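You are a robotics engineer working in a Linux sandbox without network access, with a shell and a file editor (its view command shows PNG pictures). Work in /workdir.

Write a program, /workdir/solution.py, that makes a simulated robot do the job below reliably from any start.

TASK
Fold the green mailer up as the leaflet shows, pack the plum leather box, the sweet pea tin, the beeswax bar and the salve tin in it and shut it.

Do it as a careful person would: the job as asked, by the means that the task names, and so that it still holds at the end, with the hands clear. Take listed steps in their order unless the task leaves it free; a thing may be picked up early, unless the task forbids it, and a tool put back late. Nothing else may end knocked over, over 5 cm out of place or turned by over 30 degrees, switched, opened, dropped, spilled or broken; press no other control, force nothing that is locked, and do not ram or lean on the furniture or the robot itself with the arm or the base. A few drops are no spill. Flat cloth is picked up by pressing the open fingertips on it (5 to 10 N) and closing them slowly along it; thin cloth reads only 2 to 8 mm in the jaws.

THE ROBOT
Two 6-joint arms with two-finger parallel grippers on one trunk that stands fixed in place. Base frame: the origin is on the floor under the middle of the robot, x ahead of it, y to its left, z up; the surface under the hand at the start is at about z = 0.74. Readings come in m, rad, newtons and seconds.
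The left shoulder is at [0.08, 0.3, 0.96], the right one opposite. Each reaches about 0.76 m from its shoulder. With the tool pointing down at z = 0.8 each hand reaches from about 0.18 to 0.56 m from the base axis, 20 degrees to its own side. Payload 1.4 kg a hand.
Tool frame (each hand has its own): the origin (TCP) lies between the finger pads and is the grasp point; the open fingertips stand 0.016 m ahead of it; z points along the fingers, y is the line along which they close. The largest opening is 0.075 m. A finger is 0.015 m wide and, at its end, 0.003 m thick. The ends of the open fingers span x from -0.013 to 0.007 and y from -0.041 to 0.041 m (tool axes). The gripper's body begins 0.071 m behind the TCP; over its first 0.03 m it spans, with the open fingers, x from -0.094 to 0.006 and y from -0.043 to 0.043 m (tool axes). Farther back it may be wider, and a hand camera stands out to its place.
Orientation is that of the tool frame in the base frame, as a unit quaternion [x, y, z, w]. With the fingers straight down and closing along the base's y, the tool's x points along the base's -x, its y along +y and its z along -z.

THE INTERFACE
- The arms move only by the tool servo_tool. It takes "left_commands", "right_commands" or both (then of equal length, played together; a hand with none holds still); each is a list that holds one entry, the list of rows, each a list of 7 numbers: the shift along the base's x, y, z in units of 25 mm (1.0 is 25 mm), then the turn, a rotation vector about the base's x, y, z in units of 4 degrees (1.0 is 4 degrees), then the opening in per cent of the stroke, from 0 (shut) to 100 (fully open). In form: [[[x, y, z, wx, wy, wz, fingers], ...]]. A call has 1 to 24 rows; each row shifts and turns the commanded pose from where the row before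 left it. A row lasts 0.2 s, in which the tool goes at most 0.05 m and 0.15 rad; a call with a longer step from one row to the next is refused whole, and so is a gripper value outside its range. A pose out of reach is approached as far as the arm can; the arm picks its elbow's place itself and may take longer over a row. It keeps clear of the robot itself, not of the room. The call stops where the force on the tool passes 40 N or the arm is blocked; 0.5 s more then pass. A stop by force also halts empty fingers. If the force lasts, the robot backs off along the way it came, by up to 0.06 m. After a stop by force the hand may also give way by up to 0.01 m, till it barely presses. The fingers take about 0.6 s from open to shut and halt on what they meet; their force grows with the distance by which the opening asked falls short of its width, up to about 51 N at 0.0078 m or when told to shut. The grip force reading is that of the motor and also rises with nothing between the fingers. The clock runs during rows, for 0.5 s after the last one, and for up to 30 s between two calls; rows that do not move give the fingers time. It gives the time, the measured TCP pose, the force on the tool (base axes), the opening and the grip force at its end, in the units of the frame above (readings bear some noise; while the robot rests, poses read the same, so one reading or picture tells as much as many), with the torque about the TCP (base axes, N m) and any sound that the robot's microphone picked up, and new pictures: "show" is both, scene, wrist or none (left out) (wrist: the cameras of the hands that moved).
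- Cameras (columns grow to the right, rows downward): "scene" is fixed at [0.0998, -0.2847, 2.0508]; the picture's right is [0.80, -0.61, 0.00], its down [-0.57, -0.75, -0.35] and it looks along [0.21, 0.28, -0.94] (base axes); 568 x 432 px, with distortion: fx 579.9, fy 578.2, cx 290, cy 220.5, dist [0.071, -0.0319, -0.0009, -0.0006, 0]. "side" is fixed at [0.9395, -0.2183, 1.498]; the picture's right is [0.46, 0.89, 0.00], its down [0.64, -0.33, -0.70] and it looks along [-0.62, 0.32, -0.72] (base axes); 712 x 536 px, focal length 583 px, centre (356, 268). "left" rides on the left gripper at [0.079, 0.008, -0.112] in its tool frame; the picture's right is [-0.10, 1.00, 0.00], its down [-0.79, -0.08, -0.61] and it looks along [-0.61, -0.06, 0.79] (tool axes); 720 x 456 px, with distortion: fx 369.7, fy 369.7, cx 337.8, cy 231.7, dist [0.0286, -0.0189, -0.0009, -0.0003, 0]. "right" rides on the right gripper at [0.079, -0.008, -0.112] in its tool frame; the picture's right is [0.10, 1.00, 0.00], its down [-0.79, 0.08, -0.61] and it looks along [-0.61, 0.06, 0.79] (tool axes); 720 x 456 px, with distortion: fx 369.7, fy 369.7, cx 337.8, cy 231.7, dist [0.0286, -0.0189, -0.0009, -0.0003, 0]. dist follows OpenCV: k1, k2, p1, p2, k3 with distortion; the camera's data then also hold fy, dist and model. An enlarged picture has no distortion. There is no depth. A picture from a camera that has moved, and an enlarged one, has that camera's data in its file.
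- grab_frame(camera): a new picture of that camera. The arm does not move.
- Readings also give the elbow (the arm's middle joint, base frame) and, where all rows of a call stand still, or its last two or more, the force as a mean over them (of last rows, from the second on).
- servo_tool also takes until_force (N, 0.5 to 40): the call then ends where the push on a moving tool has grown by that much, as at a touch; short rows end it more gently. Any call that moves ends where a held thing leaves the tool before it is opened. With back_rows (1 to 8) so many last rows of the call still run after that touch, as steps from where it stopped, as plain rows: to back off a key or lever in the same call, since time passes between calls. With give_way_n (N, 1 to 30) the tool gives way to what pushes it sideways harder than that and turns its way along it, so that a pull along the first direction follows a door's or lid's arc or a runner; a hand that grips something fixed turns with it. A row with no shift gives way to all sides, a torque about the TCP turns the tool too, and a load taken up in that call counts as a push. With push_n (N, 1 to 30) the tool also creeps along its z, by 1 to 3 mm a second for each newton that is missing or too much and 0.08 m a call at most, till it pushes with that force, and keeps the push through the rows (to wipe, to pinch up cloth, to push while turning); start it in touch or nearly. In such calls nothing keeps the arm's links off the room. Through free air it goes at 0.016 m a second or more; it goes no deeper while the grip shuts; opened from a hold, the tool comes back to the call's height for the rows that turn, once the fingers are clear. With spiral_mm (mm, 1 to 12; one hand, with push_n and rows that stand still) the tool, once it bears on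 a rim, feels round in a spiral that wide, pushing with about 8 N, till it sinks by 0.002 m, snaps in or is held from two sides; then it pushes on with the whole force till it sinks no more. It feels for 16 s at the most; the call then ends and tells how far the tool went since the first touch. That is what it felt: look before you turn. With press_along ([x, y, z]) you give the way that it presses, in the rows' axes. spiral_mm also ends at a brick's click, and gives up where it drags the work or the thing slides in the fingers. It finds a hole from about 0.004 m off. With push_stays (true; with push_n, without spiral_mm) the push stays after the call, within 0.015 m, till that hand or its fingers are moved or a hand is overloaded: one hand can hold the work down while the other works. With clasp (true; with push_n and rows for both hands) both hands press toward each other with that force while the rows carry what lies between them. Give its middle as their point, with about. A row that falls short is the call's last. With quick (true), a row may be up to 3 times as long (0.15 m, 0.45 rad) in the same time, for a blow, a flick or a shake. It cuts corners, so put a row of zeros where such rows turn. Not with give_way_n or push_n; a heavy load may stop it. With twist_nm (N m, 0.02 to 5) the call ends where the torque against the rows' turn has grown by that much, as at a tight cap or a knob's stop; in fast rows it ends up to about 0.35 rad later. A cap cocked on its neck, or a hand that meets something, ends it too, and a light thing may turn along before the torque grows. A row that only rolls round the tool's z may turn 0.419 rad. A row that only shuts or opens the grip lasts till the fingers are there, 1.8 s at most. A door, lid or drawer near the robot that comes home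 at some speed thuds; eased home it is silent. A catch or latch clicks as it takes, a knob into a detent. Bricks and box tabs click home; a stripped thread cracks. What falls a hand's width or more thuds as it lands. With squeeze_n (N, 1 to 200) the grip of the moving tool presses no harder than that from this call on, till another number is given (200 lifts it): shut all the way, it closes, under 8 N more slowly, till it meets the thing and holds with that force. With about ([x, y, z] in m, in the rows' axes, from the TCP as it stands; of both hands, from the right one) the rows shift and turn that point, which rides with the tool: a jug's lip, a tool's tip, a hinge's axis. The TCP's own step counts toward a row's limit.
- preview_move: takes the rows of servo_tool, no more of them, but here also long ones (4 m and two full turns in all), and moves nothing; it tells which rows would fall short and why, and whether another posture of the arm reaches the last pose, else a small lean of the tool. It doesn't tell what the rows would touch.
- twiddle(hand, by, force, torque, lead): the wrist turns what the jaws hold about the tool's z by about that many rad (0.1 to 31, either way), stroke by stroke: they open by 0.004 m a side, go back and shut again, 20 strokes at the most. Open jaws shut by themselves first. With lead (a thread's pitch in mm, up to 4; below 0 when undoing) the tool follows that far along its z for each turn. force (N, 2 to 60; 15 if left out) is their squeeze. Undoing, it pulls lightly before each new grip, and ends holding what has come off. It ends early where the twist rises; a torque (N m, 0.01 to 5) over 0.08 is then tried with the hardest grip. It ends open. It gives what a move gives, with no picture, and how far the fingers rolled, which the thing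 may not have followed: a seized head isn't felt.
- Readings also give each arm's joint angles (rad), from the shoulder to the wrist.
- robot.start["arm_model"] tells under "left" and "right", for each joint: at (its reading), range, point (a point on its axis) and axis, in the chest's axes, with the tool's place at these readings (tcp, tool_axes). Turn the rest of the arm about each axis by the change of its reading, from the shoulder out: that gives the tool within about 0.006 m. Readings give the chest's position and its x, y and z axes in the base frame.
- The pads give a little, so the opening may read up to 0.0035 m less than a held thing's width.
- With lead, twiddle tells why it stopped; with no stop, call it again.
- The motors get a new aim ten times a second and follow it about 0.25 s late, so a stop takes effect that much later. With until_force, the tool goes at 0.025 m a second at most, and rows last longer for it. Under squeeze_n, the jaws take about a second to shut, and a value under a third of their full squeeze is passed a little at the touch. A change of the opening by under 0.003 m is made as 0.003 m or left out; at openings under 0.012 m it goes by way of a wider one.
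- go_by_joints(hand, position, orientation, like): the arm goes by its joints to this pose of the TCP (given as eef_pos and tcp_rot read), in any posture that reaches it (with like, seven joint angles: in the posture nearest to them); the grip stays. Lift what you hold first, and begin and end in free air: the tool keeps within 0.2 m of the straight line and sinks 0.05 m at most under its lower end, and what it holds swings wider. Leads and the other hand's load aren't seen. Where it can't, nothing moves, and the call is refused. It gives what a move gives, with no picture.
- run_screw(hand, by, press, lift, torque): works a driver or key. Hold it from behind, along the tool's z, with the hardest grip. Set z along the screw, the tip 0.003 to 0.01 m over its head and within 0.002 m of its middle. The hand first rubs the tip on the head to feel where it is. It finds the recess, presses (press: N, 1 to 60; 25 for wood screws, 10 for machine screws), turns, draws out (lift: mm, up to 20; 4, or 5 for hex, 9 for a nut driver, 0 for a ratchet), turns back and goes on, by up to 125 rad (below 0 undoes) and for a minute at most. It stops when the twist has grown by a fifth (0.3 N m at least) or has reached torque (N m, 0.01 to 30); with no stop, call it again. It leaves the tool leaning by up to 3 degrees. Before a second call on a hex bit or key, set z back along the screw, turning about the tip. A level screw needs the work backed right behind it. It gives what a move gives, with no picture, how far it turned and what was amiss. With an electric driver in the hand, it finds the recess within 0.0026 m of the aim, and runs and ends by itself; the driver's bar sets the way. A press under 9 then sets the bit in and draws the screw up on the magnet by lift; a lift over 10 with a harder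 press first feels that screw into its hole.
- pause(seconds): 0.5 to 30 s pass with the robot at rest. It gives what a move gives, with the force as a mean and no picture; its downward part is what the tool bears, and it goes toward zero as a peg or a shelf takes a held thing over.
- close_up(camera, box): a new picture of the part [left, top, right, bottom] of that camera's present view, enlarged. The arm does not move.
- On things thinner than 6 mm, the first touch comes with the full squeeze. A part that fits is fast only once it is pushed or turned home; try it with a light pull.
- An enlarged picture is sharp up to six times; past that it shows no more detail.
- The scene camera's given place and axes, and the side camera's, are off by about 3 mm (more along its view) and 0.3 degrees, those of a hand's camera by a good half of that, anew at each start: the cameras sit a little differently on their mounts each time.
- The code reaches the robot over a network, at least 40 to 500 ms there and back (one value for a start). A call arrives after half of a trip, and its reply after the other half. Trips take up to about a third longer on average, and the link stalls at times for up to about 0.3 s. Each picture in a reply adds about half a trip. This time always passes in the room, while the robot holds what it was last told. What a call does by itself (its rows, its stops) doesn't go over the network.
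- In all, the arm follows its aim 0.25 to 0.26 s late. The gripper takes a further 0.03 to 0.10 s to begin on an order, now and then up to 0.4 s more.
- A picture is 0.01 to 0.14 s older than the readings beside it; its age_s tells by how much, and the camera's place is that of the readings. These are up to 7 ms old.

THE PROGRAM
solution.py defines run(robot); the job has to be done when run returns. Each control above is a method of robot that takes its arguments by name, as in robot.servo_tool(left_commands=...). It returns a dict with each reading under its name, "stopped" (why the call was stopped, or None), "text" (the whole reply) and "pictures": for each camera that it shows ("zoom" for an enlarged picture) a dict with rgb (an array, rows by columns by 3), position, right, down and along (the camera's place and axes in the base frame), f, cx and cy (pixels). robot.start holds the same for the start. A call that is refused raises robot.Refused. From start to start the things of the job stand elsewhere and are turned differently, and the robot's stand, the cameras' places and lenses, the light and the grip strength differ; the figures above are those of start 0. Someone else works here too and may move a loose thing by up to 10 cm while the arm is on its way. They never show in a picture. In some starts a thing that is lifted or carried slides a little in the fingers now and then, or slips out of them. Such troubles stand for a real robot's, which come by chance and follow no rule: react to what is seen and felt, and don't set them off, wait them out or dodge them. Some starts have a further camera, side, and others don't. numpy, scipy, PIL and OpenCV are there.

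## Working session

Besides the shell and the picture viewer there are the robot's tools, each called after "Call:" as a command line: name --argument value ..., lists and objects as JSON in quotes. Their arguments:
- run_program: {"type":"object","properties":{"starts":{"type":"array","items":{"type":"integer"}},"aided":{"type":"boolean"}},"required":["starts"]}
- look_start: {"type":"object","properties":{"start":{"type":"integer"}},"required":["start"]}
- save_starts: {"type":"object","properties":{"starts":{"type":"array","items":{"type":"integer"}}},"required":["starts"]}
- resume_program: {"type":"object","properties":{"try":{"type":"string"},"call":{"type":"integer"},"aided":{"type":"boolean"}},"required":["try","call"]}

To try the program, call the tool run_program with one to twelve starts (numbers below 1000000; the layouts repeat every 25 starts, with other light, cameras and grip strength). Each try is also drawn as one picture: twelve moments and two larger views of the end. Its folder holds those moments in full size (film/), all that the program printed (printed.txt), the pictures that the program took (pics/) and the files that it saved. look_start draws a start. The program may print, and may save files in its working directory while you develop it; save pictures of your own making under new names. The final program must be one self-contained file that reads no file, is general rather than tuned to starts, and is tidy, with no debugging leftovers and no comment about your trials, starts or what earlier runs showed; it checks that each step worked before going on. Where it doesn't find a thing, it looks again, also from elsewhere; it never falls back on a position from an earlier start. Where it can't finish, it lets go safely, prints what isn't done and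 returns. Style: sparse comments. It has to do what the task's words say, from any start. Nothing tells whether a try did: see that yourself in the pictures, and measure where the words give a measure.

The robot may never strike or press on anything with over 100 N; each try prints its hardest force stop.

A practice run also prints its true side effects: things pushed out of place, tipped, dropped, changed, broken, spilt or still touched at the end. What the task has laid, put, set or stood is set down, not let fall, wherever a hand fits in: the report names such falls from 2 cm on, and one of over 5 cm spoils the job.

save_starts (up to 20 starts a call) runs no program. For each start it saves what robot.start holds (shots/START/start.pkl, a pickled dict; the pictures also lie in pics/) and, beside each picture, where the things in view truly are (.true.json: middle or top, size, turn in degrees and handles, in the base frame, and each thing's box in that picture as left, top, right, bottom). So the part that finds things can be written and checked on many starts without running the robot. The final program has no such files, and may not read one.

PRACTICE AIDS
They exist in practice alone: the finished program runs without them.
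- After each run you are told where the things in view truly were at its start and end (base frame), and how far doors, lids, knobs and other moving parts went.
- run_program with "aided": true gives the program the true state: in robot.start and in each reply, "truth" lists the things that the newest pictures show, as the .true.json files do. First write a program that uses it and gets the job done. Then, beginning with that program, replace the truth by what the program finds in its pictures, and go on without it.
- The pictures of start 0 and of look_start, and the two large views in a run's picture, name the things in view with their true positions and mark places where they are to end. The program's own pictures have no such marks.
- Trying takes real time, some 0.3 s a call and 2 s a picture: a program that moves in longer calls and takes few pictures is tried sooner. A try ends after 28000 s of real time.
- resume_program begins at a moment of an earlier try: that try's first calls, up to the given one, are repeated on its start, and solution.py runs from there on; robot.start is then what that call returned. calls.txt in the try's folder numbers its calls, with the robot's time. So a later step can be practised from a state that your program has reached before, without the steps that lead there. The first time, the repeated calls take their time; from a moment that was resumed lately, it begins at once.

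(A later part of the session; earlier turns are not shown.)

```bash
cd /workdir; cat src/k_job.py
```

```text
TRIES, SETBACKS = 6, 16
NUDGES = mm((8, 0, 0), (-8, 0, 0), (18, 0, 0), (0, 25, 0), (0, -25, 0))


class Job(Packer):
    """Chooses each step from what is seen of the mailer and the items, so that one that failed is taken again."""

    def __init__(self, robot):
        super().__init__(robot)
        self.goal, self.astray, self.checked, self.stuck = None, False, False, set()

    def find_mailer(self, views):
        belief = self.belief
        belief.set('place', (0.38, 0, 0), belief.first[belief.at['place']])
        if belief.search(views, 0.208, rad(45)) < 0.4:
            return False
        seen, found = sum(belief.fit(views).values())
        return found > max(40, 0.5 * seen)

    def lookouts(self, turn, lean, height, aside):
        """Clear poses from which the hands' cameras see the blank."""
        middle, space, aims = apply(self.belief.M, (0.03, 0, 0)), self.space(), {}
        for hand, s in SIDE.items():
            R = rot(EZ, -s * rad(turn)) @ DOWN @ rot(EY, rad(lean[0])) @ rot(EX, s * rad(lean[1]))
            wanted = middle + 0.11 * R[:, 0] * (1, 1, 0) + (0, s * aside, height)
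            offsets = np.array(list(product(steps(-0.1, 0.1, 0.025), s * steps(0, 0.12, 0.03), (0, 0.03))))
            T = pose(R, wanted + offsets)
            cost = space.cost(hand, T, SPAN, 0.012) + 1e3 * (s * (T[:, 1, 3] - middle[1] / 2) < 0.12)
            aims[hand] = Aim(T[(cost + 100 * np.linalg.norm(offsets, axis=1)).argmin()], SPAN)
            space = space.beside(hand, aims[hand].T, SPAN)
        return aims

    def survey(self):
        """Find the blank and the items, and learn the arms' offsets by looking at the blank from several sides."""
        pictures = {camera: self.call('grab_frame', camera=camera)['pictures'][camera] if self.fixed else picture
                    for camera, picture in self.robot.start['pictures'].items()}
        self.fixed = {camera: self.view(camera, picture) for camera, picture in pictures.items() if camera not in HANDS}
        views = list(self.fixed.values())
        if not self.find_mailer(views if self.tries['find the mailer'] > 1 else [self.fixed['scene']]):
            aside = self.tries['find the mailer'] % 2 * 0.1 * EY
            self.move({hand: [Aim(shifted(arm.T, 0.03 * EZ)), Aim(shifted(PARKED[hand].T, SIDE[hand] * aside))] for hand, arm in self.arms.items()})
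            return
        self.belief.fit([self.view(camera, picture) for camera, picture in pictures.items() if camera != 'scene'])
        self.home, self.edge = self.belief.M[:3, 3], self.outline()[:, 0].min() - 0.015
        for arm in self.arms.values():
            arm.aim = Aim(arm.T, STROKE)
        for lookout in ((100, (10, 10), 0.1, 0.06), (30, (0, -14), 0.13, 0.08), (85, (-12, 0), 0.08, 0.03)):
            self.arrange(self.lookouts(*lookout))
            views += self.look(HANDS)[0]
        for view in views:
            self.belief.aim(view)
        self.seek(views)

    def in_the_way(self, goal):
        room = self.crowding(np.concatenate([apply(T, ITEMS[name].rim) for name, (T, _) in self.things.items()]), goal)
        return [name for name, part in zip(self.things, np.split(room, len(self.things))) if part.min() < 0.008]

    def choose_place(self):
        """Where to fold: within easy reach, on the table, short of the leaflet and with few items in the way."""
        places = []
        for x, y, turn in product(steps(0.38, 0.42, 0.01), steps(-0.11, 0.11, 0.02), (0, -4, 4)):
            beyond = max(self.edge + 0.119 - x, x - self.home[0] - 0.088, abs(y - self.home[1]) - 0.1, 0)
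            cost = ((x - 0.39) / 0.015) ** 2 + (y / 0.06) ** 2 + (turn / 3) ** 2 + (beyond / 0.002) ** 2
            places.append((cost, pose(rot(EZ, rad(55 * y - 3 * np.sign(y) + turn)), (x, y, TABLE_Z))))
        least = min(cost for cost, _ in places)
        places = [(cost + sum(30 if name in self.stuck else 6 for name in self.in_the_way(M)), M) for cost, M in places if cost < least + 12]
        return min(places, key=itemgetter(0))[1]

    def clearing(self, goal):
        for name in self.in_the_way(goal):
            if name not in self.stuck:
                return f'move the {name} aside', lambda: self.clear(name, goal)

    def nearer(self, name):
        """The free hands, the one nearer to this item first."""
        return sorted((hand for hand in HANDS if not self.grips(hand)), key=lambda hand: -SIDE[hand] * self.things[name][0][1, 3])

    def clear(self, name, goal):
        plan = cheapest((self.plan_fetch(hand, name, goal) for hand in self.nearer(name)), 40)
        if plan:
            self.carry(plan, name)
        else:
            self.stuck.add(name)
            self.goal = self.choose_place()

    def plan_wall(self, hand, wall, angles, goal=None):
        """A hoist of a wall by this hand's ear to one of these angles; on the way, the mailer is dragged to the goal."""
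        M, now, plans = self.belief.M, self.belief.angles[wall], []
        for angle in angles:
            states = [{wall: a} for a in steps(now, angle if goal is None else 35, 12)]
            if goal is not None:
                states += [{wall: 35, 'floor': between(M, goal, share)} for share in (0.25, 0.5, 0.75)]
                states += [{wall: a, 'floor': goal} for a in [*steps(35, angle, 12)] + [angle, angle - 15, 34] * (wall == 'back')]
            plans.append(dearer(self.plan_hoist(hand, wall, states), 2 * (angles[0] - angle)))
            if plans[-1] and plans[-1].cost < 25:
                break
        return cheapest(plans)

    def turn_wall(self, wall, angles, goal=None):
        """Pry one of a wall's ears up, take it by both edges and turn the wall by it."""
        def plans():
            for hand in sorted(HANDS, key=lambda hand: -SIDE[hand] * self.belief.M[1, 3]):
                plan, ear = self.plan_wall(hand, wall, angles, goal), f'{hand} {wall} ear'
                if plan and self.belief.angles[ear] < 9:
                    plan = dearer(self.plan_pry(hand, wall), plan.cost + 15)
                yield dearer(plan, 20 * self.tries[ear] + 25 * (wall == 'front' and SIDE[hand] * self.belief.M[1, 3] < 0))

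        plan = best_plan(plans(), f'{wall} wall', 30)
        hand, ear = plan.hand, f'{plan.hand} {wall} ear'
        self.tries[ear] += 1
        if self.belief.angles[ear] < 9:
            self.pry(plan, ear)
            self.creased(ear, 40)
            self.review(ear)
            if self.belief.angles[ear] < 9:
                self.watch_for_items(apply(self.belief.poses()[ear], PANELS[ear].spots.mean(0)))
                raise Failure('the ear did not rise')
            plan = best_plan([self.plan_wall(hand, wall, angles, goal)], 'ear')
        self.hoist(plan)
        return ear, max(state[wall] for state in plan.states)

    def watch_for_items(self, point):
        """See whether an item has been put where a finger was to go."""
        views = [*map(self.grab, HANDS), *self.zooms(point, 0.14)]
        for name, (T, _) in list(self.things.items()):
            if np.linalg.norm(T[:3, 3] - point) < 0.2:
                self.spot(name, views, pose(p=(*point[:2], T[2, 3])), 0.1, SURE)

    def start_back(self):
        ear, angle = self.turn_wall('back', (69, 65, 55, 45), self.goal)
        self.let_go()
        self.belief.put(self.goal, 0.006)
        self.creased('back', angle - 10)
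        self.review('back', ear)

    def plan_back(self, hand, first, high):
        """The shut fingers reach in under a wing and lead the lid over; they move up the wing, as this side of the blank lifts."""
        wing, angles = f'{hand} wing', [*steps(min(self.belief.angles['back'], 100) - 1, 118, 12), 124, 128, 131, 140, 150]
        spots = [mm(np.interp(a, (25, 55, 88, 118, 124, 131), (first, high, high - 3, 180, 160, 121)),
                    SIDE[hand] * np.interp(a, (25, 55, 90, 131), (112, 104, 97, 70)), 0) for a in angles]
        states = [{'back': a, wing: max(self.belief.angles[wing], np.interp(a, (23, 33, 60, 90), (5, 10, 10, 0)))} for a in angles]
        return self.plan_push(hand, ('back', wing, 'lid', 'tuck'), spots, states, SIDES[OTHER[hand]][::2], 16, self.under_wing, 1.7 * TIGHT)

    def fold_back(self):
        """Fold the back wall far over, so that it springs back to upright."""
        low = self.belief.angles['back'] < 40
        plans = (dearer(self.plan_back(hand, *spot), extra + 40 * low * self.tries[hand + ' lid push'])
                 for *spot, extra in ((208, 226, 0), (200, 218, 20)) for hand in HANDS)
        plan = best_plan(plans, 'lid', 85)
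        self.tries[plan.hand + ' lid push'] += 1
        self.push(plan)
        self.review('back', 'lid', 'left back ear', 'right back ear', f'{plan.hand} wing')

    def start_front(self):
        M = self.belief.M
        goal = shifted(M, (0.393 - M[0, 3]) * EX) if M[0, 3] < 0.38 else None
        ear, angle = self.turn_wall('front', (55, 48, 41), goal)
        if goal is not None:
            self.belief.put(goal, 0.006)
        self.belief.set('front', rad(angle - 4), rad(6))
        self.review('front', ear)

    def stand_front(self):
        hands = [hand for hand in HANDS if not self.grips(hand)]
        self.grip_front(best_plan((dearer(self.plan_grip(hand), self.belief.angles[f'{hand} front ear']) for hand in hands), 'front wall'))
        self.astray = False
        self.belief.loosen('place', (0.006, 0.006, 0.03))
        self.review(None, 'left front ear', 'right front ear')
        if np.any(np.greater(distance(self.belief.M, self.goal), (0.012, rad(4)))):
            self.slide(self.goal)

    def fold_ear(self, hand, wall):
        ear = f'{hand} {wall} ear'
        states = [{ear: a} for a in steps(self.belief.angles[ear] - 1, 158, 15)]
        spots = [mm(x, SIDE[hand] * y, 0) for x, y in {'front': ((-104, 150), (-112, 155), (-95, 145)), 'back': ((93, 150), (104, 155), (88, 142))}[wall]]
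        self.push(best_plan((self.plan_push(hand, (ear,), spot, states) for spot in spots), ear, 50))
        self.review(ear, wall)

    def raise_back(self, hand):
        states = [{'back': a} for a in steps(self.belief.angles['back'] - 3, 95, 8)]
        spots = [mm(x, SIDE[hand] * y, 0) for x, y in ((205, 104), (230, 104), (250, 85), (185, 102))]
        self.push(best_plan((self.plan_push(hand, (f'{hand} wing', 'lid'), spot, states) for spot in spots), 'lid', 25))
        self.review('back', 'lid')

    def brace(self, hand):
        self.bridge(best_plan([self.plan_bridge(hand)], 'ears'))
        self.review()
        for _ in range(3):
            front, back = itemgetter('front', 'back')(self.belief.angles)
            if front > 86.3 and 86.5 < back < 90.5:
                break
            self.draw_walls(*np.clip((88 - front, 88.2 - back), -4, 6))
            self.review()

    def lift_side(self, hand):
        outer, *others = SIDES[hand]
        self.pry(best_plan([self.plan_flap(hand, min(4 + self.tries[f'lift the {hand} side'], 7.5))], 'side'), outer)
        self.creased(outer, 56)
        self.review(outer, *others)
        if self.flap_height(hand) < LIFTED:
            self.watch_for_items(apply(self.belief.M, (0, 0.27 * SIDE[hand], 0)))

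    def fold_side(self, hand):
        self.roll_side(best_plan([self.plan_side(hand)], 'side'))
        if self.holding == hand:
            self.review(None, 'front', 'back')
        else:
            self.belief.loosen('place', (0.004, 0.004, 0.02))
            self.look(folds=SIDES[hand])

    def shift_box(self, goal):
        if self.grip not in ('front', 'side'):
            self.grip_side(next(hand for hand in HANDS if SIDES[hand][0] in self.belief.locked))
        self.slide(goal)

    def nudge_box(self):
        self.astray = False
        self.shift_box(shifted(self.goal, NUDGES[(self.tries['shift the mailer'] - 1) % len(NUDGES)]))

    def centre_box(self):
        """Slide the box to the middle, as far as the items beside it allow."""
        self.goal = BOX_PLACE
        for share in (1, 0.75, 0.5, 0.25):
            goal = between(self.belief.M, BOX_PLACE, share)
            if all(abs(T[1, 3] - goal[1, 3]) > 0.21 or (goal - self.belief.M)[1, 3] * T[1, 3] < 0
                   for name, (T, _) in self.things.items() if name not in self.packed):
                shift, turn = distance(self.belief.M, goal)
                return self.shift_box(goal) if shift > 0.012 or turn > rad(4) else None

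    def packing_plans(self, names):
        """Plans that pack an item, then those that bring one nearer, then those that pack one with the farther hand."""
        for planner, extra, which in ((self.plan_pack, 0, 0), (self.plan_fetch, 25, 0), (self.plan_pack, 0, 1)):
            for name in names:
                plan = dearer(planner(self.nearer(name)[which], name), extra + 40 * bool(extra) * self.tries['fetch ' + name])
                if plan:
                    plan.item = name
                    yield plan
                    if plan.cost < 30 + extra:
                        return

    def pack(self):
        """Carry an item; where no hand can get at one, slide the box away from it."""
        self.let_go()
        names, M = [name for name in ITEMS if name not in self.packed], self.belief.M
        plan = cheapest(self.packing_plans(names), 0)
        if plan:
            self.tries['fetch ' + plan.item] += not plan.boxed
            self.checked = False
            return self.carry(plan, plan.item)
        T = inv(M) @ self.things[names[0]][0]
        if np.all(np.abs(T[:2, 3]) < (0.06, 0.1)):
            self.packed[names[0]] = T
        else:
            self.shift_box(shifted(M, -0.04 * np.sign(T[1, 3]) * EY))

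    def check_contents(self):
        self.arrange(PARKED)
        views, _ = self.look()
        unseen = [name for name in ITEMS if not self.spot(name, views, self.things[name][0], 0.03, LIKELY)]
        views = self.tiles() if unseen else ()
        for name in unseen:
            self.spot(name, views, pose(p=(0.45, 0, TABLE_Z + ITEMS[name].half[2])), (0.3, 0.53), SURE + 0.03)
        self.checked = True

    def crease_tuck(self):
        hand = HANDS[1 - self.tries['fold the tuck'] % 2]
        self.grip_side(OTHER[hand])
        plans = (dearer(self.plan_tuck(hand, angle, lid), 4 * (114 - angle)) for angle, lid in ((114, -18), (110, -17), (104, -17), (96, -20)))
        self.fold_tuck(best_plan(plans, 'tuck', 30))
        self.review('tuck', 'lid')

    def crease_wing(self, hand):
        self.grip_side(OTHER[hand])
        self.fold_wing(best_plan([self.plan_wing(hand)], 'wing'), 0.019 - 0.003 * self.tries[f'fold the {hand} wing'])
        self.review(f'{hand} wing', 'lid')

    def shut_lid(self):
        self.let_go()
        self.backstop(best_plan((dearer(self.plan_backstop(hand), 10 * self.tries[hand + ' backstop']) for hand in HANDS), 'back wall', 0))
        self.tries[self.holding + ' backstop'] += 1
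        self.shut(best_plan((self.plan_shut(OTHER[self.holding], slope) for slope in (15, 25, 35)), 'lid', 0))
        self.look(guesses=OUTCOMES)

    def press_lid(self):
        self.press(best_plan((self.plan_press(hand) for hand in HANDS if not self.grips(hand)), 'lid'), 8 + 4 * self.tries['press the lid home'])
        self.look(guesses=OUTCOMES[:2])

    def stand_back(self):
        self.arrange(PARKED)
        self.look(guesses=OUTCOMES[:2])

    def folding(self):
        angles, locked = self.belief.angles, self.belief.locked
        if self.grip == 'front' and angles['front'] < 75 or self.grip == 'ears' and min(angles['front'], angles['back']) < 84:
            return 'take a new hold', lambda: (self.let_go(), self.review('front', 'back'))
        if not locked and self.grip not in ('front', 'ears'):
            if angles['front'] > 30:
                return 'stand the front wall up', self.stand_front
            self.goal = self.choose_place() if self.goal is None else self.goal
            shift, turn = distance(self.belief.M, self.goal)
            again = shift > 0.016 or turn > rad(7) or angles['back'] < 20
            if angles['back'] < 10 or angles['back'] < 40 and again and self.tries['start the back wall'] < 2 + self.tries['fold the back wall']:
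                return self.clearing(self.goal) or ('start the back wall', self.start_back)
            if angles['back'] < 80 - 8 * self.tries['fold the back wall']:
                return 'fold the back wall', self.fold_back
            return self.clearing(self.belief.M) or ('start the front wall', self.start_front)
        if self.astray and self.grip != 'ears':
            return 'shift the mailer', self.nudge_box
        if 'back' in locked:
            return None
        if not self.grip:
            return 'hold the box', lambda: self.grip_side(next(hand for hand in HANDS if SIDES[hand][0] in self.belief.locked))
        hand = OTHER[self.holding]
        for wall in ('front', 'back'):
            if angles[f'{hand} {wall} ear'] < 76 - 6 * self.tries[f'fold the {hand} {wall} ear']:
                return f'fold the {hand} {wall} ear', lambda: self.fold_ear(hand, wall)
        if self.grip == 'front':
            if angles['back'] < 68:
                return 'raise the back wall', lambda: self.raise_back(hand)
            return 'brace the walls', lambda: self.brace(hand)
        if self.flap_height(hand) < LIFTED:
            return self.clearing(self.belief.M) or (f'lift the {hand} side', lambda: self.lift_side(hand))
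        return f'fold the {hand} side', lambda: self.fold_side(hand)

    def packing(self):
        if not self.tries['centre the box']:
            return 'centre the box', self.centre_box
        if len(self.packed) < len(ITEMS):
            return f'pack item {len(self.packed) + 1} of {len(ITEMS)}', self.pack
        if not self.checked:
            return 'check the contents', self.check_contents
        if not self.tries['centre the packed box']:
            return 'centre the packed box', self.centre_box

    def closing(self):
        angles = self.belief.angles
        lid = angles['lid']
        if lid < 25:
            if angles['tuck'] < 48 - 6 * self.tries['fold the tuck']:
                return 'fold the tuck', self.crease_tuck
            for hand in sorted(HANDS, key=self.grips):
                if angles[f'{hand} wing'] < 77:
                    return f'fold the {hand} wing', lambda: self.crease_wing(hand)
        if lid < 66:
            return 'shut the lid', self.shut_lid
        if lid < 90 - 1.5 * self.tries['press the lid home']:
            return 'press the lid home', self.press_lid
        if self.holding or any(distance(arm.aim.T, PARKED[hand].T)[0] > 0.02 for hand, arm in self.arms.items()):
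            return 'take the hands away', self.stand_back

    def next_step(self):
        if self.home is None:
            return 'find the mailer', self.survey
        for name in ITEMS:
            if name not in self.things:
                return f'find the {name}', self.seek
        return self.folding() or self.packing() or self.closing()

    def withdraw(self, hand):
        """Take a hand off whatever it may touch."""
        aim, other = self.arms[hand].aim, self.arms[OTHER[hand]].aim
        if aim.gap < 0.005 and self.arms[hand].gap > 0.002:
            self.move({hand: [Aim(aim.T, min(self.arms[hand].gap + 0.02, STROKE), rows=3)]})
        gap, space = self.arms[hand].aim.gap, self.space().beside(OTHER[hand], other.T, other.gap, other.push)
        if aim.push.any() or space.cost(hand, aim.T[None], gap, 0.006)[0] > 30:
            self.move({hand: [Aim(aim.T), Aim(self.way_off(hand, aim.T, gap, space))]}, 0.012)

    def recover(self, failure):
        self.cargo.clear()
        stalled = isinstance(failure, NoPlan)
        if 'back' in self.belief.locked and self.belief.doubt('lid') > rad(12):
            self.look(guesses=OUTCOMES)
        elif any(self.belief.doubt(fold) > rad(12) for fold in FOLDS):
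            self.review()
        if self.holding and (self.grip not in ('front', 'ears', 'side') or stalled and self.grip == 'ears' or not self.arms[self.holding].aim.push.any()):
            self.let_go()
        for hand in HANDS:
            if hand != self.holding:
                self.withdraw(hand)
        self.astray |= stalled
        self.belief.loosen('place', (0.004, 0.004, 0.02))
        self.review(None, *set(FOLDS) - self.belief.locked)

    def give_up(self):
        for step in (self.let_go, *(partial(self.withdraw, hand) for hand in HANDS), partial(self.arrange, PARKED)):
            with suppress(Exception):
                step()

    def work(self):
        """Returns the step that could not be done, or None."""
        setbacks = 0
        for what, step in iter(self.next_step, None):
            setbacks += self.tries[what] > 0
            self.tries[what] += 1
            if self.tries[what] > TRIES or setbacks > SETBACKS:
                self.give_up()
                return what
            self.announce(what)
            try:
                step()
            except Exception as failure:
                print(f'Could not {what} at this try: {failure}')
                self.trouble(failure)
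                with suppress(Exception):
                    self.recover(failure)
```

```bash
cd /workdir; sed -n 225,375p src/g_work.py
```

```text
            self.arrange({plan.hand: plan.entry, other: Aim(shifted(plan.hold, 0.03 * EZ), SPAN)})
        if plan.hold is not None and self.holding != other:
            self.arrange({other: Aim(shifted(plan.hold, 0.03 * EZ), SPAN)})
            self.move({other: [Aim(shifted(plan.hold, 0.009 * EZ))]}, 0.012)
            self.touch({other: [Aim(plan.hold), Aim(plan.hold, SPAN, -2 * EZ, 3), Aim(plan.hold, SPAN, -HOLD * EZ)]})
            self.hold(other, 0.03 * EZ)
        self.glance(plan.hand)
        shift, turn = distance(self.belief.M, before)
        if shift > 0.012 or turn > rad(5):
            raise Failure('the mailer has moved')
        change = self.belief.M @ inv(before)
        return [Aim(change @ aim.T, aim.gap, change[:3, :3] @ aim.push) for aim in plan.path]

    def touch(self, paths):
        """A slow move into contact; a force stop at the first touch is no harm."""
        try:
            self.move(paths, 0.003)
        except Stopped:
            self.move(paths, 0.002)

    def let_go(self):
        hand = self.holding
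        if hand:
            T, self.holding, self.grip = self.arms[hand].aim.T, None, None
            if self.arms[hand].aim.gap < 0.005:
                self.move({hand: [Aim(T, push=-EZ / 2)]})
                self.arms[hand].contact = TIP
                self.move({hand: [Aim(T, min(self.arms[hand].gap + 0.024, STROKE))]})
                self.move({hand: [Aim(shifted(T, self.way_out))]}, 0.018)
            else:
                self.move({hand: [Aim(T, push=-2 * EZ), Aim(shifted(T, 0.005 * EZ), rows=1.5), Aim(shifted(T, self.way_out))]}, 0.02)
            self.arms[hand].contact = TIP

    def slide(self, goal):
        """Drag the mailer to this pose by the wall that is gripped, if the hand can."""
        hand, M = self.holding, self.belief.M
        places = [between(M, goal, share) for share in steps(0, 1, 0.25)]
        path = np.array([place @ inv(M) @ self.arms[hand].aim.T for place in places])
        costs = [self.room(hand, {'floor': place}, PANELS, True).cost(hand, T[None], 0.01, push=-CLAMP * EZ)[0] for place, T in zip(places, path)]
        log('   slide', hand, np.round(costs))
        if max(costs) < costs[0] + TIGHT:
            self.arrange({OTHER[hand]: PARKED[OTHER[hand]]})
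            self.move({hand: [Aim(T, 0, -1.5 * EZ) for T in path]}, 0.012, 0.06)
            self.move({hand: [Aim(path[-1], 0, -CLAMP * EZ, 3)]})
            self.way_out = goal[:3, :3] @ M[:3, :3].T @ self.way_out
            self.belief.put(goal, 0.006)
            self.look()

    def creased(self, fold, angle):
        self.belief.set(fold, max(self.belief[fold][0], rad(rest_after(angle))), rad(4 + angle / 25))


class Work(Hands):
    """The strokes that fold the card."""

    def edge_keys(self, fold, name, spot, way, finger, angles, force, depth, tilt, gap, bend=()):
        """Keys that push a panel's edge up; force, depth, tilt and gap are tables over the angle."""
        keys, start, sunk = [], angles[0], None
        for angle in angles:
            state = {fold: angle, **{other: max(self.belief.angles[other], min(0.8 * (angle - start), most)) for other, most in zip(bend, (24, 11))}}
            edge = apply(panel_poses(np.eye(4), {**self.belief.angles, **state})[name], spot)
            u, z, sunk = edge @ way, edge[2], min(edge[2], 0.015) if sunk is None else sunk
            push, deep, lean, wide = (np.interp(angle, *table) for table in (force, depth, tilt, gap))
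            need = crease(fold, angle, start)
            lift = max((need - push * z) / max(u - PANELS[fold].point @ way, 0.01), -0.3 * push)
            deep, lean = max(deep / 1000, sunk), rad(lean)
            u += (finger < 0) * (0.003 + 0.107 * deep) - deep * np.sin(lean)
            keys.append(Key(state, (u, max(z - deep * np.cos(lean), 0)), deg(lean), wide / 1000, (-push, lift)))
        return keys

    def plan_across(self, hand, way, finger, keys, places, leans, touched, supports=('floor',), signs=(1, -1), after=None, turning=(50, 140)):
        """The best stroke through the keys by the outer (1) or the inner (-1) finger.

        Places along the crease and pairs of first and last sideways leans come with what each costs."""
        M, first = self.belief.M, keys[0]
        out, along = M[:3, :3] @ way, M[:3, :3] @ np.cross(EZ, way)
        keys = [Key(first.state, first.tip + offset, first.tilt, first.gap, (0, 0)) for offset in ((0.011, 0.035), (0.011, 0))] + keys
        shares = np.interp([max(key.state.values()) + sum(key.state.values()) for key in keys], turning, (0, 1))
        strokes, wish = [], []
        for (place, dislike), sign, (start, end, strain) in product(places, signs, leans):
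            strokes.append([])
            wish.append(dislike + strain)
            for key, share in zip(keys, shares):
                lean = start + share * (end - start)
                R = rot(along, rad(key.tilt)) @ rot(out, rad(lean)) @ facing(-EZ, sign * along)
                tip = TIP + (0.006 * np.clip(-sign * lean / 4, -1, 1) * (1 - share), finger * sign * key.gap / 2, 0)
                strokes[-1].append(by_tip(R, M[:3, 3] + key.tip[0] * out + place * along + key.tip[1] * EZ, tip))
        pushes = [key.push[0] * out + key.push[1] * EZ for key in keys]
        stations = [Station(self.room(hand, key.state, touched * (k > 1)), key.gap, push) for k, (key, push) in enumerate(zip(keys, pushes))]
        wish = np.array(wish) + (after(hand, np.array(strokes)[:, -1]) if after else 0)
        best, worst = choose(hand, np.array(strokes), stations, wish)
        log('   across', hand, round(worst), round(wish[best], 1), str(list(product(places, signs, leans))[best]).replace('np.float64', ''))
        if worst < TIGHT:
            entry, *path = (Aim(T, key.gap, push) for T, key, push in zip(strokes[best], keys, pushes))
            return self.held(worst + wish[best], hand, entry, path, [key.state for key in keys[1:]], supports)

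    def meet(self, plan):
        """Set a finger against the edge; returns the rest of the stroke, moved to where the edge was felt."""
        hand, (beside, edge, *arc) = plan.hand, self.begin(plan)
        out = unit(beside.T[:3, 3] - edge.T[:3, 3])
        down = -2 * EZ * (apply(beside.T, TIP)[2] < TABLE_Z + 0.006)
        self.move({hand: [Aim(shifted(beside.T, 0.008 * EZ))]}, 0.012)
        self.settle([hand], 0.004)
        self.touch({hand: [Aim(beside.T, push=down)]})
        if not down.any():
            return [edge, *arc]
        self.move({hand: [Aim(edge.T, push=0.75 * down), Aim(edge.T, push=edge.push + down / 2)]}, 0.005)
        miss = self.arms[hand].T[:3, 3] - edge.T[:3, 3]
        log('   miss', (miss @ self.belief.M[:3, :3] * 1000).round(1))
        if abs(miss @ out) < 0.011:
            return [Aim(shifted(aim.T, miss), aim.gap, aim.push) for aim in arc]

    def leave(self, hand, out):
        T = self.arms[hand].aim.T
        self.move({hand: [Aim(shifted(T, d * out + h * EZ)) for d, h in ((0.003, 0), (0.014, 0.012), (0.014, 0.03))]}, 0.015)

    def plan_pry(self, hand, wall):
        ear, way = f'{hand} {wall} ear', SIDE[hand] * EY
        keys = self.edge_keys(ear, ear, 0.1666 * way, way, 1, steps(0, 44, 9), ((0, 44), (5, 4.4)), ([0], [0]), ([0], [5]), ([0], [50]))
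        places = [(SIDE[hand] * PANELS[wall].axis[1] * x, 0) for x in mm(88, 96, 104)]
        return self.plan_across(hand, way, 1, keys, places, [(a, a, (a / 1.8) ** 2) for a in range(-12, 13, 4)], [ear], ('floor', wall))

    def pry(self, plan, fold):
        """Lift a flat panel by the friction of a finger pad against its edge."""
        arc = self.meet(plan)
        if arc:
            self.belief.loosen(fold, rad(15))
            self.move({plan.hand: arc}, 0.009)
            self.report()
        self.leave(plan.hand, SIDE[plan.hand] * self.belief.M[:3, 1])

    def plan_grip(self, hand):
        """A grip on the front wall, from its present slant to upright."""
        M, s, now = self.belief.M, SIDE[hand], self.belief.angles['front']
        axis, strokes, wish = (PANELS['front'].point, EY), [], []
        for y, lean, steeper in product((45, 60, 75), (8, 16, 24), (0, 5, 10)):
            upright = by_tip(rot(EX, -s * rad(lean)) @ facing(-EZ, s * EY), mm(-66.5, s * y, 41))
            arc = [hinge(*axis, rad(a - 90)) @ upright for a in np.linspace(max(now, min(now + 25 + 0.8 * steeper, 62 + steeper)), 87, 4)]
            first = by_tip(arc[0][:3, :3], apply(hinge(*axis, rad(now - 90)) @ upright, TIP))
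            strokes.append(M @ [shifted(first, -0.05 * first[:3, 2]), first, *arc])
            wish.append(((y - 60) / 10) ** 2 + ((lean - 16) / 5) ** 2 + (steeper / 2.5) ** 2)
        stations = [Station(self.room(hand, None, without, True), 0.04) for without in ([], ['front'])]
        stations += [Station(self.space({'front': a}, ['front']), 0, -CLAMP * EZ * (a > 86)) for a in np.linspace(max(now, 65), 87, 4)]
        best, worst = choose(hand, np.array(strokes), stations, wish)
        log('   grip', hand, round(worst), best)
        if worst < TIGHT:
            entry, first, *arc = strokes[best]
            return Plan(worst, hand, Aim(entry, 0.04), [Aim(first, 0.04)] + [Aim(T, 0, -3 * EZ) for T in arc])

    def grip_front(self, plan):
        """Grip the front wall and stand it upright; this hand then holds the mailer."""
```

```bash
cd /workdir; cat fsim.py; cat f1.py; cat src/f_sight.py; grep -n "def decide" -A32 src/d_view.py; grep -n "def support" -A25 src/d_view.py; grep -n OUTCOMES src/h_lid.py
```

```text
"""2D quasi-static flap + inner finger's back. u outward, z up (mm)."""
import numpy as np
from itertools import product
rad=np.radians
L=np.array([68.,7,65]); H=108.2
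S=[0,25,50,70]; TH=[3,6,16,23]
def pts(a):
    c=np.cumsum(rad(a),-1); d=np.stack([np.cos(c),np.sin(c)],-1)
    P=np.concatenate([np.zeros_like(d[...,:1,:]),np.cumsum(d*L[:,None],-2)],-2)+(H,0)
    return P,d
def cr(a,b): return a[...,0]*b[...,1]-a[...,1]*b[...,0]
def sim(keys,M,ratio,mu,bias,n=260):
    """keys rows: u,z (pad-side tip), tilt, fu, fz"""
    M=np.maximum(np.array(M,float),12); a=.58*(M-12); N=len(a); keys=np.array(keys,float)
    Y=np.stack([ratio,np.ones(N),np.ones(N)],1)*123
    p=keys[0,:2]+bias+(14,0); br=np.zeros((4,N)); out=[]; prev=np.r_[keys[0,:2]+(14,0),keys[0,2],0,0]; last=[None]*4; peak=np.zeros(N)
    for key in keys:
        m=int(n*max(1,np.linalg.norm(key[:2]-prev[:2])/6))
        for k in range(m):
            c=prev+(key-prev)*(k+1)/m; t=rad(c[2]); up=np.array([np.sin(t),np.cos(t)]); inw=np.array([-np.cos(t),np.sin(t)])
            P,d=pts(a); tau=np.zeros((N,3)); F=np.zeros((N,2)); tip=p+3*inw
            C=[]
            for j in (3,1):
                r=P[:,j]-p; s=r@up; w=r@inw; th=np.interp(s,S,TH); sl=(np.interp(s+2,S,TH)-np.interp(s-2,S,TH))/4
                nrm=(inw-sl[:,None]*up)/np.hypot(1,sl)[:,None]; pen=np.where((s>0)&(w>-1),np.minimum(th-w,s),0)
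                C.append((P[:,j],nrm,pen,j,s))
            for j in (2,0):
                r=tip-P[:,j]; s=(r*d[:,j]).sum(1); h=cr(d[:,j],r); nrm=np.stack([-d[:,j,1],d[:,j,0]],1)
                pen=np.where((s>0)&(s<L[j])&(h<3),np.minimum(h,L[j]-s),0); C.append((tip,nrm,pen,j+1,s))
            for i,(X,nrm,pen,j,s) in enumerate(C):
                fn=3*np.maximum(pen,0); tan=np.stack([-nrm[:,1],nrm[:,0]],1)
                ds=0 if last[i] is None else s-last[i]; last[i]=s
                sg=np.sign((tan*(up if i<2 else -d[:,j-1])).sum(1))
                br[i]=np.clip(br[i]-2*ds*sg,-mu*fn,mu*fn); f=fn[:,None]*nrm+br[i][:,None]*tan
                F-=f
                for q in range(j): tau[:,q]+=cr(X-P[:,q],f)
            M=np.maximum(M,a); rest=.58*(M-12)
            tau-=Y*(.75+M/400)*(a-rest)/(M-rest); tau[:,0]+=-6*np.cos(rad(a[:,0]))+200*np.maximum(-a[:,0],0)*.2
            a=a+np.clip(tau*(.0006,.002,.002),-.1,.1)*1.5
            p=p+.05*(F+.25*(c[:2]+bias-p)+c[3:]); p[:,1]=np.maximum(p[:,1],1); peak=np.maximum(peak,np.linalg.norm(F,axis=1))
        prev=key; out.append(np.c_[a,p-key[:2]])
    return np.array(out),peak
import sys,os
exec(open('/workdir/dry.py').read().replace("__name__=='__main__'","0"))
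import fsim
W=ck('051_start309/ck_19.pkl')
def keys_for(bel):
    put(W,Router=bel[0],Rtop=bel[1],Rinner=bel[2]); got=[]
    W.plan_across=lambda hand,way,f,keys,*a,**k: got.extend(keys)
    W.plan_side('right'); del W.plan_across
    return got
def rows(keys): return [(*(k.tip*1000),k.tilt,*k.push) for k in keys]
def test(bel,M,show=0):
    keys=keys_for(bel)[:-4]; G=list(product((1.1,1.4,1.7,2,2.4),(.15,.4,.9),(-4,0,4))); G=np.array(G)
    out,peak=fsim.sim(rows(keys),np.tile(M,(len(G),1)),G[:,0],G[:,1],np.c_[0*G[:,2],G[:,2]])
    ok=(out[-1,:,0]>70)&(out[-1,:,1]>65)
    print(bel,M,'ok by ratio',ok.reshape(5,-1).sum(1),'by mu',ok.reshape(5,3,3).sum((0,2)),'peak',peak.max().round(1))
    if show:
        i=[k for k,g in enumerate(G) if tuple(g)==show][0]
        for k,o in zip(keys,out): print('   ',(k.tip*1000).round(),round(k.tilt),round(k.gap*1000),np.round(k.push,1),[round(v) for v in k.state.values()],'->',o[i].round())
if __name__=='__main__':
    sh=eval(sys.argv[1]) if len(sys.argv)>1 else 0
    test((13,12,8),(38,52,13),sh); test((2,12,8),(0,52,0),sh); test((5,-8,35),(0,64,0)); test((11,5,7),(0,58,0)); test((0,22,0),(0,50,0)); test((12,22,0),(33,55,13)); test((12,22,0),(0,55,0)); test((1,22,0),(40,50,13))


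class Sight(Rig):
    """Keeps the belief up to date from pictures."""

    def __init__(self, robot):
        super().__init__(robot)
        self.things, self.packed, self.cargo, self.fixed, self.tables, self.dropped = {}, {}, {}, {}, {}, set()
        self.home, self.edge, self.bounds, self.tries = None, None, mm(245, 275, 440, 355), Counter()

    def view(self, camera, picture):
        view = View(camera, picture, self.arms.get(camera))
        self.belief.aim(view)
        balls = [body(hand, arm.links + self.belief[hand + ' joints'], arm.gap, FINE) for hand, arm in self.arms.items()]
        view.hide([(apply(self.belief.trunk, X[0]), radii) for X, radii in balls], list(self.things.values()))
        view.balance(self.tables.get(camera, TABLE_COLOUR))
        self.tables[camera] = view.table
        return view

    def grab(self, camera):
        return self.view(camera, self.call('grab_frame', camera=camera)['pictures'][camera])

    def zoom(self, camera, points):
        """An enlarged view of these points by a fixed camera."""
        whole = self.fixed[camera]
        uv, size = whole.project(points), np.array(whole.shape[::-1])
        half = np.clip((np.ptp(uv, axis=0) / size).max() + 0.06, 0.17, 1) * size / 2
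        middle = np.clip((uv.min(0) + uv.max(0)) / 2, half, size - half)
        box = [int(v) for v in (*(middle - half), *(middle + half))]
        return self.view(camera, self.call('close_up', camera=camera, box=box)['pictures']['zoom'])

    def outline(self):
        return np.concatenate([apply(T, PANELS[name].spots[::6]) for name, T in self.belief.poses().items()])

    def look(self, cameras=None, folds=(), guesses=()):
        """Refit the mailer to new pictures, after a search over these folds or guesses; returns the pictures and how many edges fit."""
        views = [self.grab(camera) if camera in HANDS else self.zoom(camera, self.outline())
                 for camera in cameras or (*self.fixed, *HANDS)]
        tally = self.belief.decide(views, guesses) if guesses else self.belief.refit(views, folds)
        for name, T in self.packed.items():
            self.things[name] = self.belief.M @ T, ITEMS[name].half
        return views, sum(tally.values())

    def glance(self, hand):
        """Look from one hand, or with all cameras if that doesn't show the mailer as expected."""
        saved = self.belief.x.copy(), self.belief.P.copy()
        if poor(self.look([hand])[1]):
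            self.belief.x, self.belief.P = saved
            self.look()

    def review(self, fold=None, *loose):
        """Look at what a stroke has done to this fold and may have done to others."""
        self.belief.loosen('place', (0.002, 0.002, 0.015))
        for name in loose:
            self.belief.loosen(name, rad(4))
        self.look(folds=[fold] if fold else [])

    def zooms(self, middle, span):
        return (self.zoom(camera, middle + CORNERS * (*np.broadcast_to(span, 2), 0.01)) for camera in self.fixed)

    def sighting(self, name, view, around, span):
        """The likeness and the pose of what looks most like an item, away from the others."""
        taken = [box for other, box in self.things.items() if other != name]
        return max((ITEMS[name].locate(view, around, span, flipped, taken) for flipped in {False, name in self.dropped}), key=lambda found: found[0])

    def record(self, name, T):
        """Note where an item is; it counts as packed if it lies in the box and leaves room for the wings and the tuck."""
        self.things[name] = T, ITEMS[name].half
        self.packed.pop(name, None)
        x, y, _ = apply(inv(self.belief.M) @ T, ITEMS[name].rim).T
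        if self.belief.locked and x.min() > -0.062 and x.max() < 0.07 and np.abs(y).max() < 0.097:
            self.packed[name] = inv(self.belief.M) @ T

    def spot(self, name, views, around, span, least):
        """Note an item's place from the first of these views that shows it."""
        for view in views:
            score, T = self.sighting(name, view, around, span)
            log('   spot', name, view.camera, round(float(score), 2), self.item_error(name, T))
            if score > least:
                self.record(name, T)
                return True
        return False
370:    def decide(self, views, guesses):
371-        """Refit from each of these guesses at the fold angles, wherever the mailer has slid, and keep the best."""
372-        x, P, fits = self.x.copy(), self.P.copy(), []
373-        for guess in guesses:
374-            self.x, self.P = x.copy(), P.copy()
375-            for fold, angle in guess.items():
376-                self.set(fold, rad(angle), rad(8))
377-            for view in views:
378-                self.aim(view)
379-            self.search(views, 0.064, 0.24)
380-            tally = self.refit(views, ['lid'])
381-            fits.append((self.support(views, self.angles), self.x, self.P, tally))
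382-            log('   guess', guess, round(fits[-1][0]), {fold: round(self.angles[fold]) for fold in guess}, sum(tally.values()))
383-        _, self.x, self.P, tally = max(fits, key=itemgetter(0))
384-        for view in views:
385-            self.aim(view)
386-        self.scan(views, 'lid')
387-        return tally
388-
389-
390-def poor(count):
391-    return count[1] < 0.55 * count[0] - 2
314:    def support(self, views, changes):
315-        """How well the pictures bear these fold angles out, by outline and by edges."""
316-        names = [name for name, panel in PANELS.items() if set(changes) & set(panel.chain) or 'lid' in changes and name in self.locked]
317-        poses, score = self.poses(changes), 0
318-        for view in views:
319-            score += view.cover(poses) * max(view.depth(self.M[:3, 3]), 0.15) ** 2 / 3e-5 + 3 * ('lid' in changes and view.frame(poses['lid']))
320-            edges = view.edges(poses, names)
321-            if sum(len(edge[1]) for edge in edges):
322-                X = np.concatenate([apply(poses[name], spots) for name, spots, _, _ in edges])
323-                uv, n = (np.concatenate([edge[k] for edge in edges]) for k in (2, 3))
324-                reach = 2 + 0.0025 * view.f[0] / view.depth(X)
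325-                off = np.nan_to_num(view.green_ends(uv, n, reach), nan=99)
326-                score += (np.maximum(1 - (off / reach) ** 2, 0) - 0.3).sum()
327-        return score
328-
329-    def scan(self, views, fold):
330-        """Set a fold to the angle that the pictures bear out best."""
331-        now, doubt = deg(self[fold][0]), max(deg(self.doubt(fold)[0]), 2)
332-
333-        def best(angles):
334-            return max(angles, key=lambda angle: self.support(views, {fold: angle}) - 2.5 * np.log1p(((angle - now) / doubt) ** 2 / 2))
335-
336-        most = 90 if fold == 'lid' else 130
337-        rough = best([min(now, most), *steps(max(now - 70, -30), min(now + max(50, 4 * doubt), most), 4)])
338-        self.set(fold, rad(best(rough + np.arange(-3, 4))), rad(min(doubt, 3)))
339-
9:OUTCOMES = ({'lid': 88, 'tuck': 92}, {'lid': 48, 'tuck': 69}, {'lid': 16, 'tuck': 66})
```

```bash
cd /workdir; sed -n 150,370p src/d_view.py
```

```text
def nudge(T, d):
    return T @ pose(rot(d[3:], 1), d[:3])


class Belief:
    """What is known of the joints' offsets, the cameras' places, the mailer's place and its fold angles."""

    def __init__(self):
        def mount(shift, turn):
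            return [shift / 1000] * 3 + [rad(turn)] * 3

        parts = {'place': [0.015, 0.015, rad(3)], 'scene': mount(5, 0.3), 'side': mount(5, 0.3), 'trunk': mm(5, 3, 3, 3, 5, 25)}
        for hand in HANDS:
            parts.update({hand + ' joints': mm(20, 8, 10, 32, 30, 50), hand: mount(1.7, 0.2), hand + ' play': mount(0.6, 0.14)})
        parts.update({name: [rad(0.1)] for name in FOLDS})
        ends = np.cumsum([len(part) for part in parts.values()])
        self.at = {name: slice(end - len(part), end) for (name, part), end in zip(parts.items(), ends)}
        self.first = np.concatenate(list(parts.values()))
        self.x, self.P, self.locked = np.zeros(ends[-1]), np.diag(self.first ** 2), set()
        self['trunk'][:] = mm(0, 1, -3, 0, -24, 0)
        for hand in HANDS:
            self[hand + ' joints'][:] = mm(0, 10, -6, 0, 0, 0)

    def __getitem__(self, name):
        return self.x[self.at[name]]

    def set(self, name, value, sigma):
        at = self.at[name]
        self.x[at], self.P[at], self.P[:, at] = value, 0, 0
        self.P[at, at] = np.diag(np.broadcast_to(np.square(sigma), at.stop - at.start))

    def loosen(self, name, sigma):
        at = self.at[name]
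        self.P[at, at] += np.diag(np.broadcast_to(np.square(sigma), at.stop - at.start))

    def put(self, M, sigma):
        self.set('place', (*M[:2, 3], heading(M)), (sigma, sigma, 6 * sigma))

    def lock(self, names):
        for name in names:
            self.set(name, rad(90), rad(0.5))
            self.locked.add(name)

    def doubt(self, name):
        return np.sqrt(np.diag(self.P)[self.at[name]])

    @property
    def M(self):
        x, y, yaw = self['place']
        return pose(rot(EZ, yaw), (x, y, TABLE_Z))

    @property
    def angles(self):
        return {name: float(deg(self[name][0])) for name in FOLDS}

    def poses(self, changes=None):
        state = {'floor': self.M, **self.angles, **(changes or {})}
        return panel_poses(state['floor'], state)

    @property
    def trunk(self):
        return nudge(CHEST, self['trunk']) @ inv(CHEST)

    def tool(self, hand, q):
        return self.trunk @ joint_frames(hand, q + self[hand + ' joints'])[0]

    def links(self, hand, T):
        return solve_joints(hand, inv(self.trunk) @ T)

    def joints(self, hand, T):
        return self.links(hand, T) - self[hand + ' joints']

    def aim(self, view):
        """Put the view's camera where it is believed to be; returns how each unknown moves the world in it."""
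        camera, moves = view.camera, np.zeros((len(self.x), 6))
        if camera in HANDS:
            T, points, axes = joint_frames(camera, view.q + self[camera + ' joints'])
            view.T = nudge(self.trunk @ T @ view.mount, self[camera] + self[camera + ' play'])
            moves[self.at[camera + ' joints']] = -twists(axes @ self.trunk[:3, :3].T, apply(self.trunk, points))
            moves[self.at['trunk']] = -np.r_[slides(np.eye(3)), twists(np.eye(3), CHEST[:3, 3])]
        else:
            view.T = nudge(view.mount, self[camera])
        axes = view.T[:3, :3].T
        for name in (camera, camera + ' play'):
            if name in self.at:
                moves[self.at[name]] = -np.r_[slides(axes), twists(axes, view.T[:3, 3])]
        moves[self.at['place']] = np.r_[slides([EX, EY]), twists([EZ], self.M[:3, 3])]
        return moves

    def rows(self, view, moves, poses, name, spots, n):
        X = apply(poses[name], spots)
        uv = view.project(X)
        slope = np.stack([((view.project(X + 1e-4 * e) - uv) * n).sum(1) / 1e-4 for e in np.eye(3)], 1)
        moves = moves.copy()
        for fold in PANELS[name].chain:
            T = poses[fold]
            moves[self.at[fold]] = twists([T[:3, :3] @ PANELS[fold].axis], apply(T, PANELS[fold].point))
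        return np.c_[np.cross(X, slope), slope] @ moves.T, np.hypot(0.6, 0.0004 * np.linalg.norm(slope, axis=1))

    def fit(self, views, schedule=(1, 0.7, 0.5, 0.3, 0.17, 0.08, 0, 0)):
        """Fit all unknowns to the card's edges; returns for each panel how many were expected and found."""
        for hand in HANDS:
            self.set(hand + ' play', 0, self.first[self.at[hand + ' play']])
        prior, root = self.x.copy(), np.linalg.cholesky(self.P + 1e-14 * np.eye(len(self.x)))
        H, u = np.eye(len(prior)), np.zeros(len(prior))
        for share in schedule:
            poses, parts, tally = self.poses(), [], {name: np.zeros(2) for name in PANELS}
            for view in views:
                moves = self.aim(view)
                for name, spots, uv, n in view.edges(poses, PANELS):
                    if len(spots):
                        J, noise = self.rows(view, moves, poses, name, spots, n)
                        J = J @ root
                        reach = np.clip(2.5 * share * np.linalg.norm(J, axis=1), 2 + 2 * noise, 55)
                        off = view.green_ends(uv, n, reach)
                        ok = np.isfinite(off)
                        tally[name] += len(ok), (np.abs(off[ok]) < 2.5 * noise[ok]).sum()
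                        parts.append((J[ok], off[ok], np.maximum(noise, reach / 5)[ok]))
            if not parts:
                break
            J, off, scale = (np.concatenate(part) for part in zip(*parts))
            step = np.zeros(len(u))
            for _ in range(6):
                w = 0.25 / (scale ** 2 + (off - J @ step) ** 2)
                H = J.T @ (w[:, None] * J) + np.eye(len(u))
                step = np.linalg.solve(H, J.T @ (w * off) - u)
            u += step
            self.x = prior + root @ u
        self.P = root @ np.linalg.solve(H, root.T)
        for view in views:
            self.aim(view)
        return tally

    def probes(self, view):
        """Points that should look green (+1) and points round them that should not (-1), in the mailer's frame."""
        poses = self.poses()
        inner = [apply(poses[name], (panel.spots - 0.008 * panel.normals)[::4]) for name, panel in PANELS.items() if 'top' not in name]
        outer = [apply(poses[name], (panel.spots + 0.012 * panel.normals)[::3]) for name, panel in PANELS.items()]
        inner, outer = np.concatenate(inner), np.concatenate(outer)
        outer = outer[first_hit(view.T[:3, 3], outer, poses) == np.inf]
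        weights = np.r_[np.full(len(inner), 1 / len(inner)), np.full(len(outer), -1 / max(len(outer), 1))]
        return apply(inv(self.M), np.r_[inner, outer]), weights

    def search(self, views, span, turn):
        """Move the mailer to where its shape covers the green best; returns how well, from -1 to 1."""
        for step in (0.016, 0.004):
            shifts = np.arange(-span, span + 1e-6, step)
            shifts = np.stack(np.meshgrid(shifts, shifts, [0]), -1).reshape(-1, 1, 3)
            turns = steps(-turn, turn, 5 * step)
            score, seen = np.zeros((2, len(turns), len(shifts)))
            for view in views:
                X, weights = self.probes(view)
                for k, angle in enumerate(turns):
                    uv = view.project(apply(self.M @ pose(rot(EZ, angle)), X) + shifts)
                    score[k] += view.sample(view.greenness, uv / 2) @ weights
                    seen[k] += view.shows(uv) @ np.abs(weights)
            k, best = np.unravel_index((score / np.sqrt(seen + 0.3)).argmax(), score.shape)
            self.x[self.at['place']] += (*shifts[best, 0, :2], turns[k])
            span, turn = step, 5 * step
        self.set('place', self['place'].copy(), (0.005, 0.005, 0.025))
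        return score[k, best] / (seen[k, best] + 0.1)

    def support(self, views, changes):
        """How well the pictures bear these fold angles out, by outline and by edges."""
        names = [name for name, panel in PANELS.items() if set(changes) & set(panel.chain) or 'lid' in changes and name in self.locked]
        poses, score = self.poses(changes), 0
        for view in views:
            score += view.cover(poses) * max(view.depth(self.M[:3, 3]), 0.15) ** 2 / 3e-5 + 3 * ('lid' in changes and view.frame(poses['lid']))
            edges = view.edges(poses, names)
            if sum(len(edge[1]) for edge in edges):
                X = np.concatenate([apply(poses[name], spots) for name, spots, _, _ in edges])
                uv, n = (np.concatenate([edge[k] for edge in edges]) for k in (2, 3))
                reach = 2 + 0.0025 * view.f[0] / view.depth(X)
                off = np.nan_to_num(view.green_ends(uv, n, reach), nan=99)
                score += (np.maximum(1 - (off / reach) ** 2, 0) - 0.3).sum()
        return score

    def scan(self, views, fold):
        """Set a fold to the angle that the pictures bear out best."""
        now, doubt = deg(self[fold][0]), max(deg(self.doubt(fold)[0]), 2)

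        def best(angles):
            return max(angles, key=lambda angle: self.support(views, {fold: angle}) - 2.5 * np.log1p(((angle - now) / doubt) ** 2 / 2))

        most = 90 if fold == 'lid' else 130
        rough = best([min(now, most), *steps(max(now - 70, -30), min(now + max(50, 4 * doubt), most), 4)])
        self.set(fold, rad(best(rough + np.arange(-3, 4))), rad(min(doubt, 3)))

    def refit(self, views, folds=()):
        """Fit, with a search for these folds' angles and for whatever is not seen where it should be."""
        for name in set(FOLDS) - self.locked:
            self.loosen(name, rad(np.clip(abs(self.angles[name]) / 8, 0.3, 2)))
        self.loosen('place', (0.001, 0.001, 0.005))
        for fold in FOLDS:
            if fold in folds or len(views) > 1 and self.doubt(fold) > rad(12):
                self.scan(views, fold)
        x, P, fits = self.x.copy(), self.P.copy(), []
        for span in (0.016, 0.128, None):
            tally = self.fit(views)
            fits.append((sum(tally.values())[1] - 6 * len(fits), self.x.copy(), self.P, tally))
            lost = [name for name in FOLDS if name not in self.locked and poor(sum(tally[other] for other in FOLDS if name in PANELS[other].chain))]
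            astray = poor(sum(count for name, count in tally.items() if abs(sum(self.angles[fold] for fold in PANELS[name].chain)) < 4))
            if not span or len(views) < 2 or not astray and (span > 0.1 or not lost):
                break
            self.P = P.copy()
            if astray:
                self.x = x.copy()
                for view in views:
                    self.aim(view)
                self.search(views, span, 4 * span)
            for fold in lost:
                self.scan(views, fold)
        _, self.x, self.P, tally = max(fits, key=itemgetter(0))
        self['lid'][:] = min(self['lid'][0], rad(92))
        for view in views:
            self.aim(view)
        return tally

    def decide(self, views, guesses):
```

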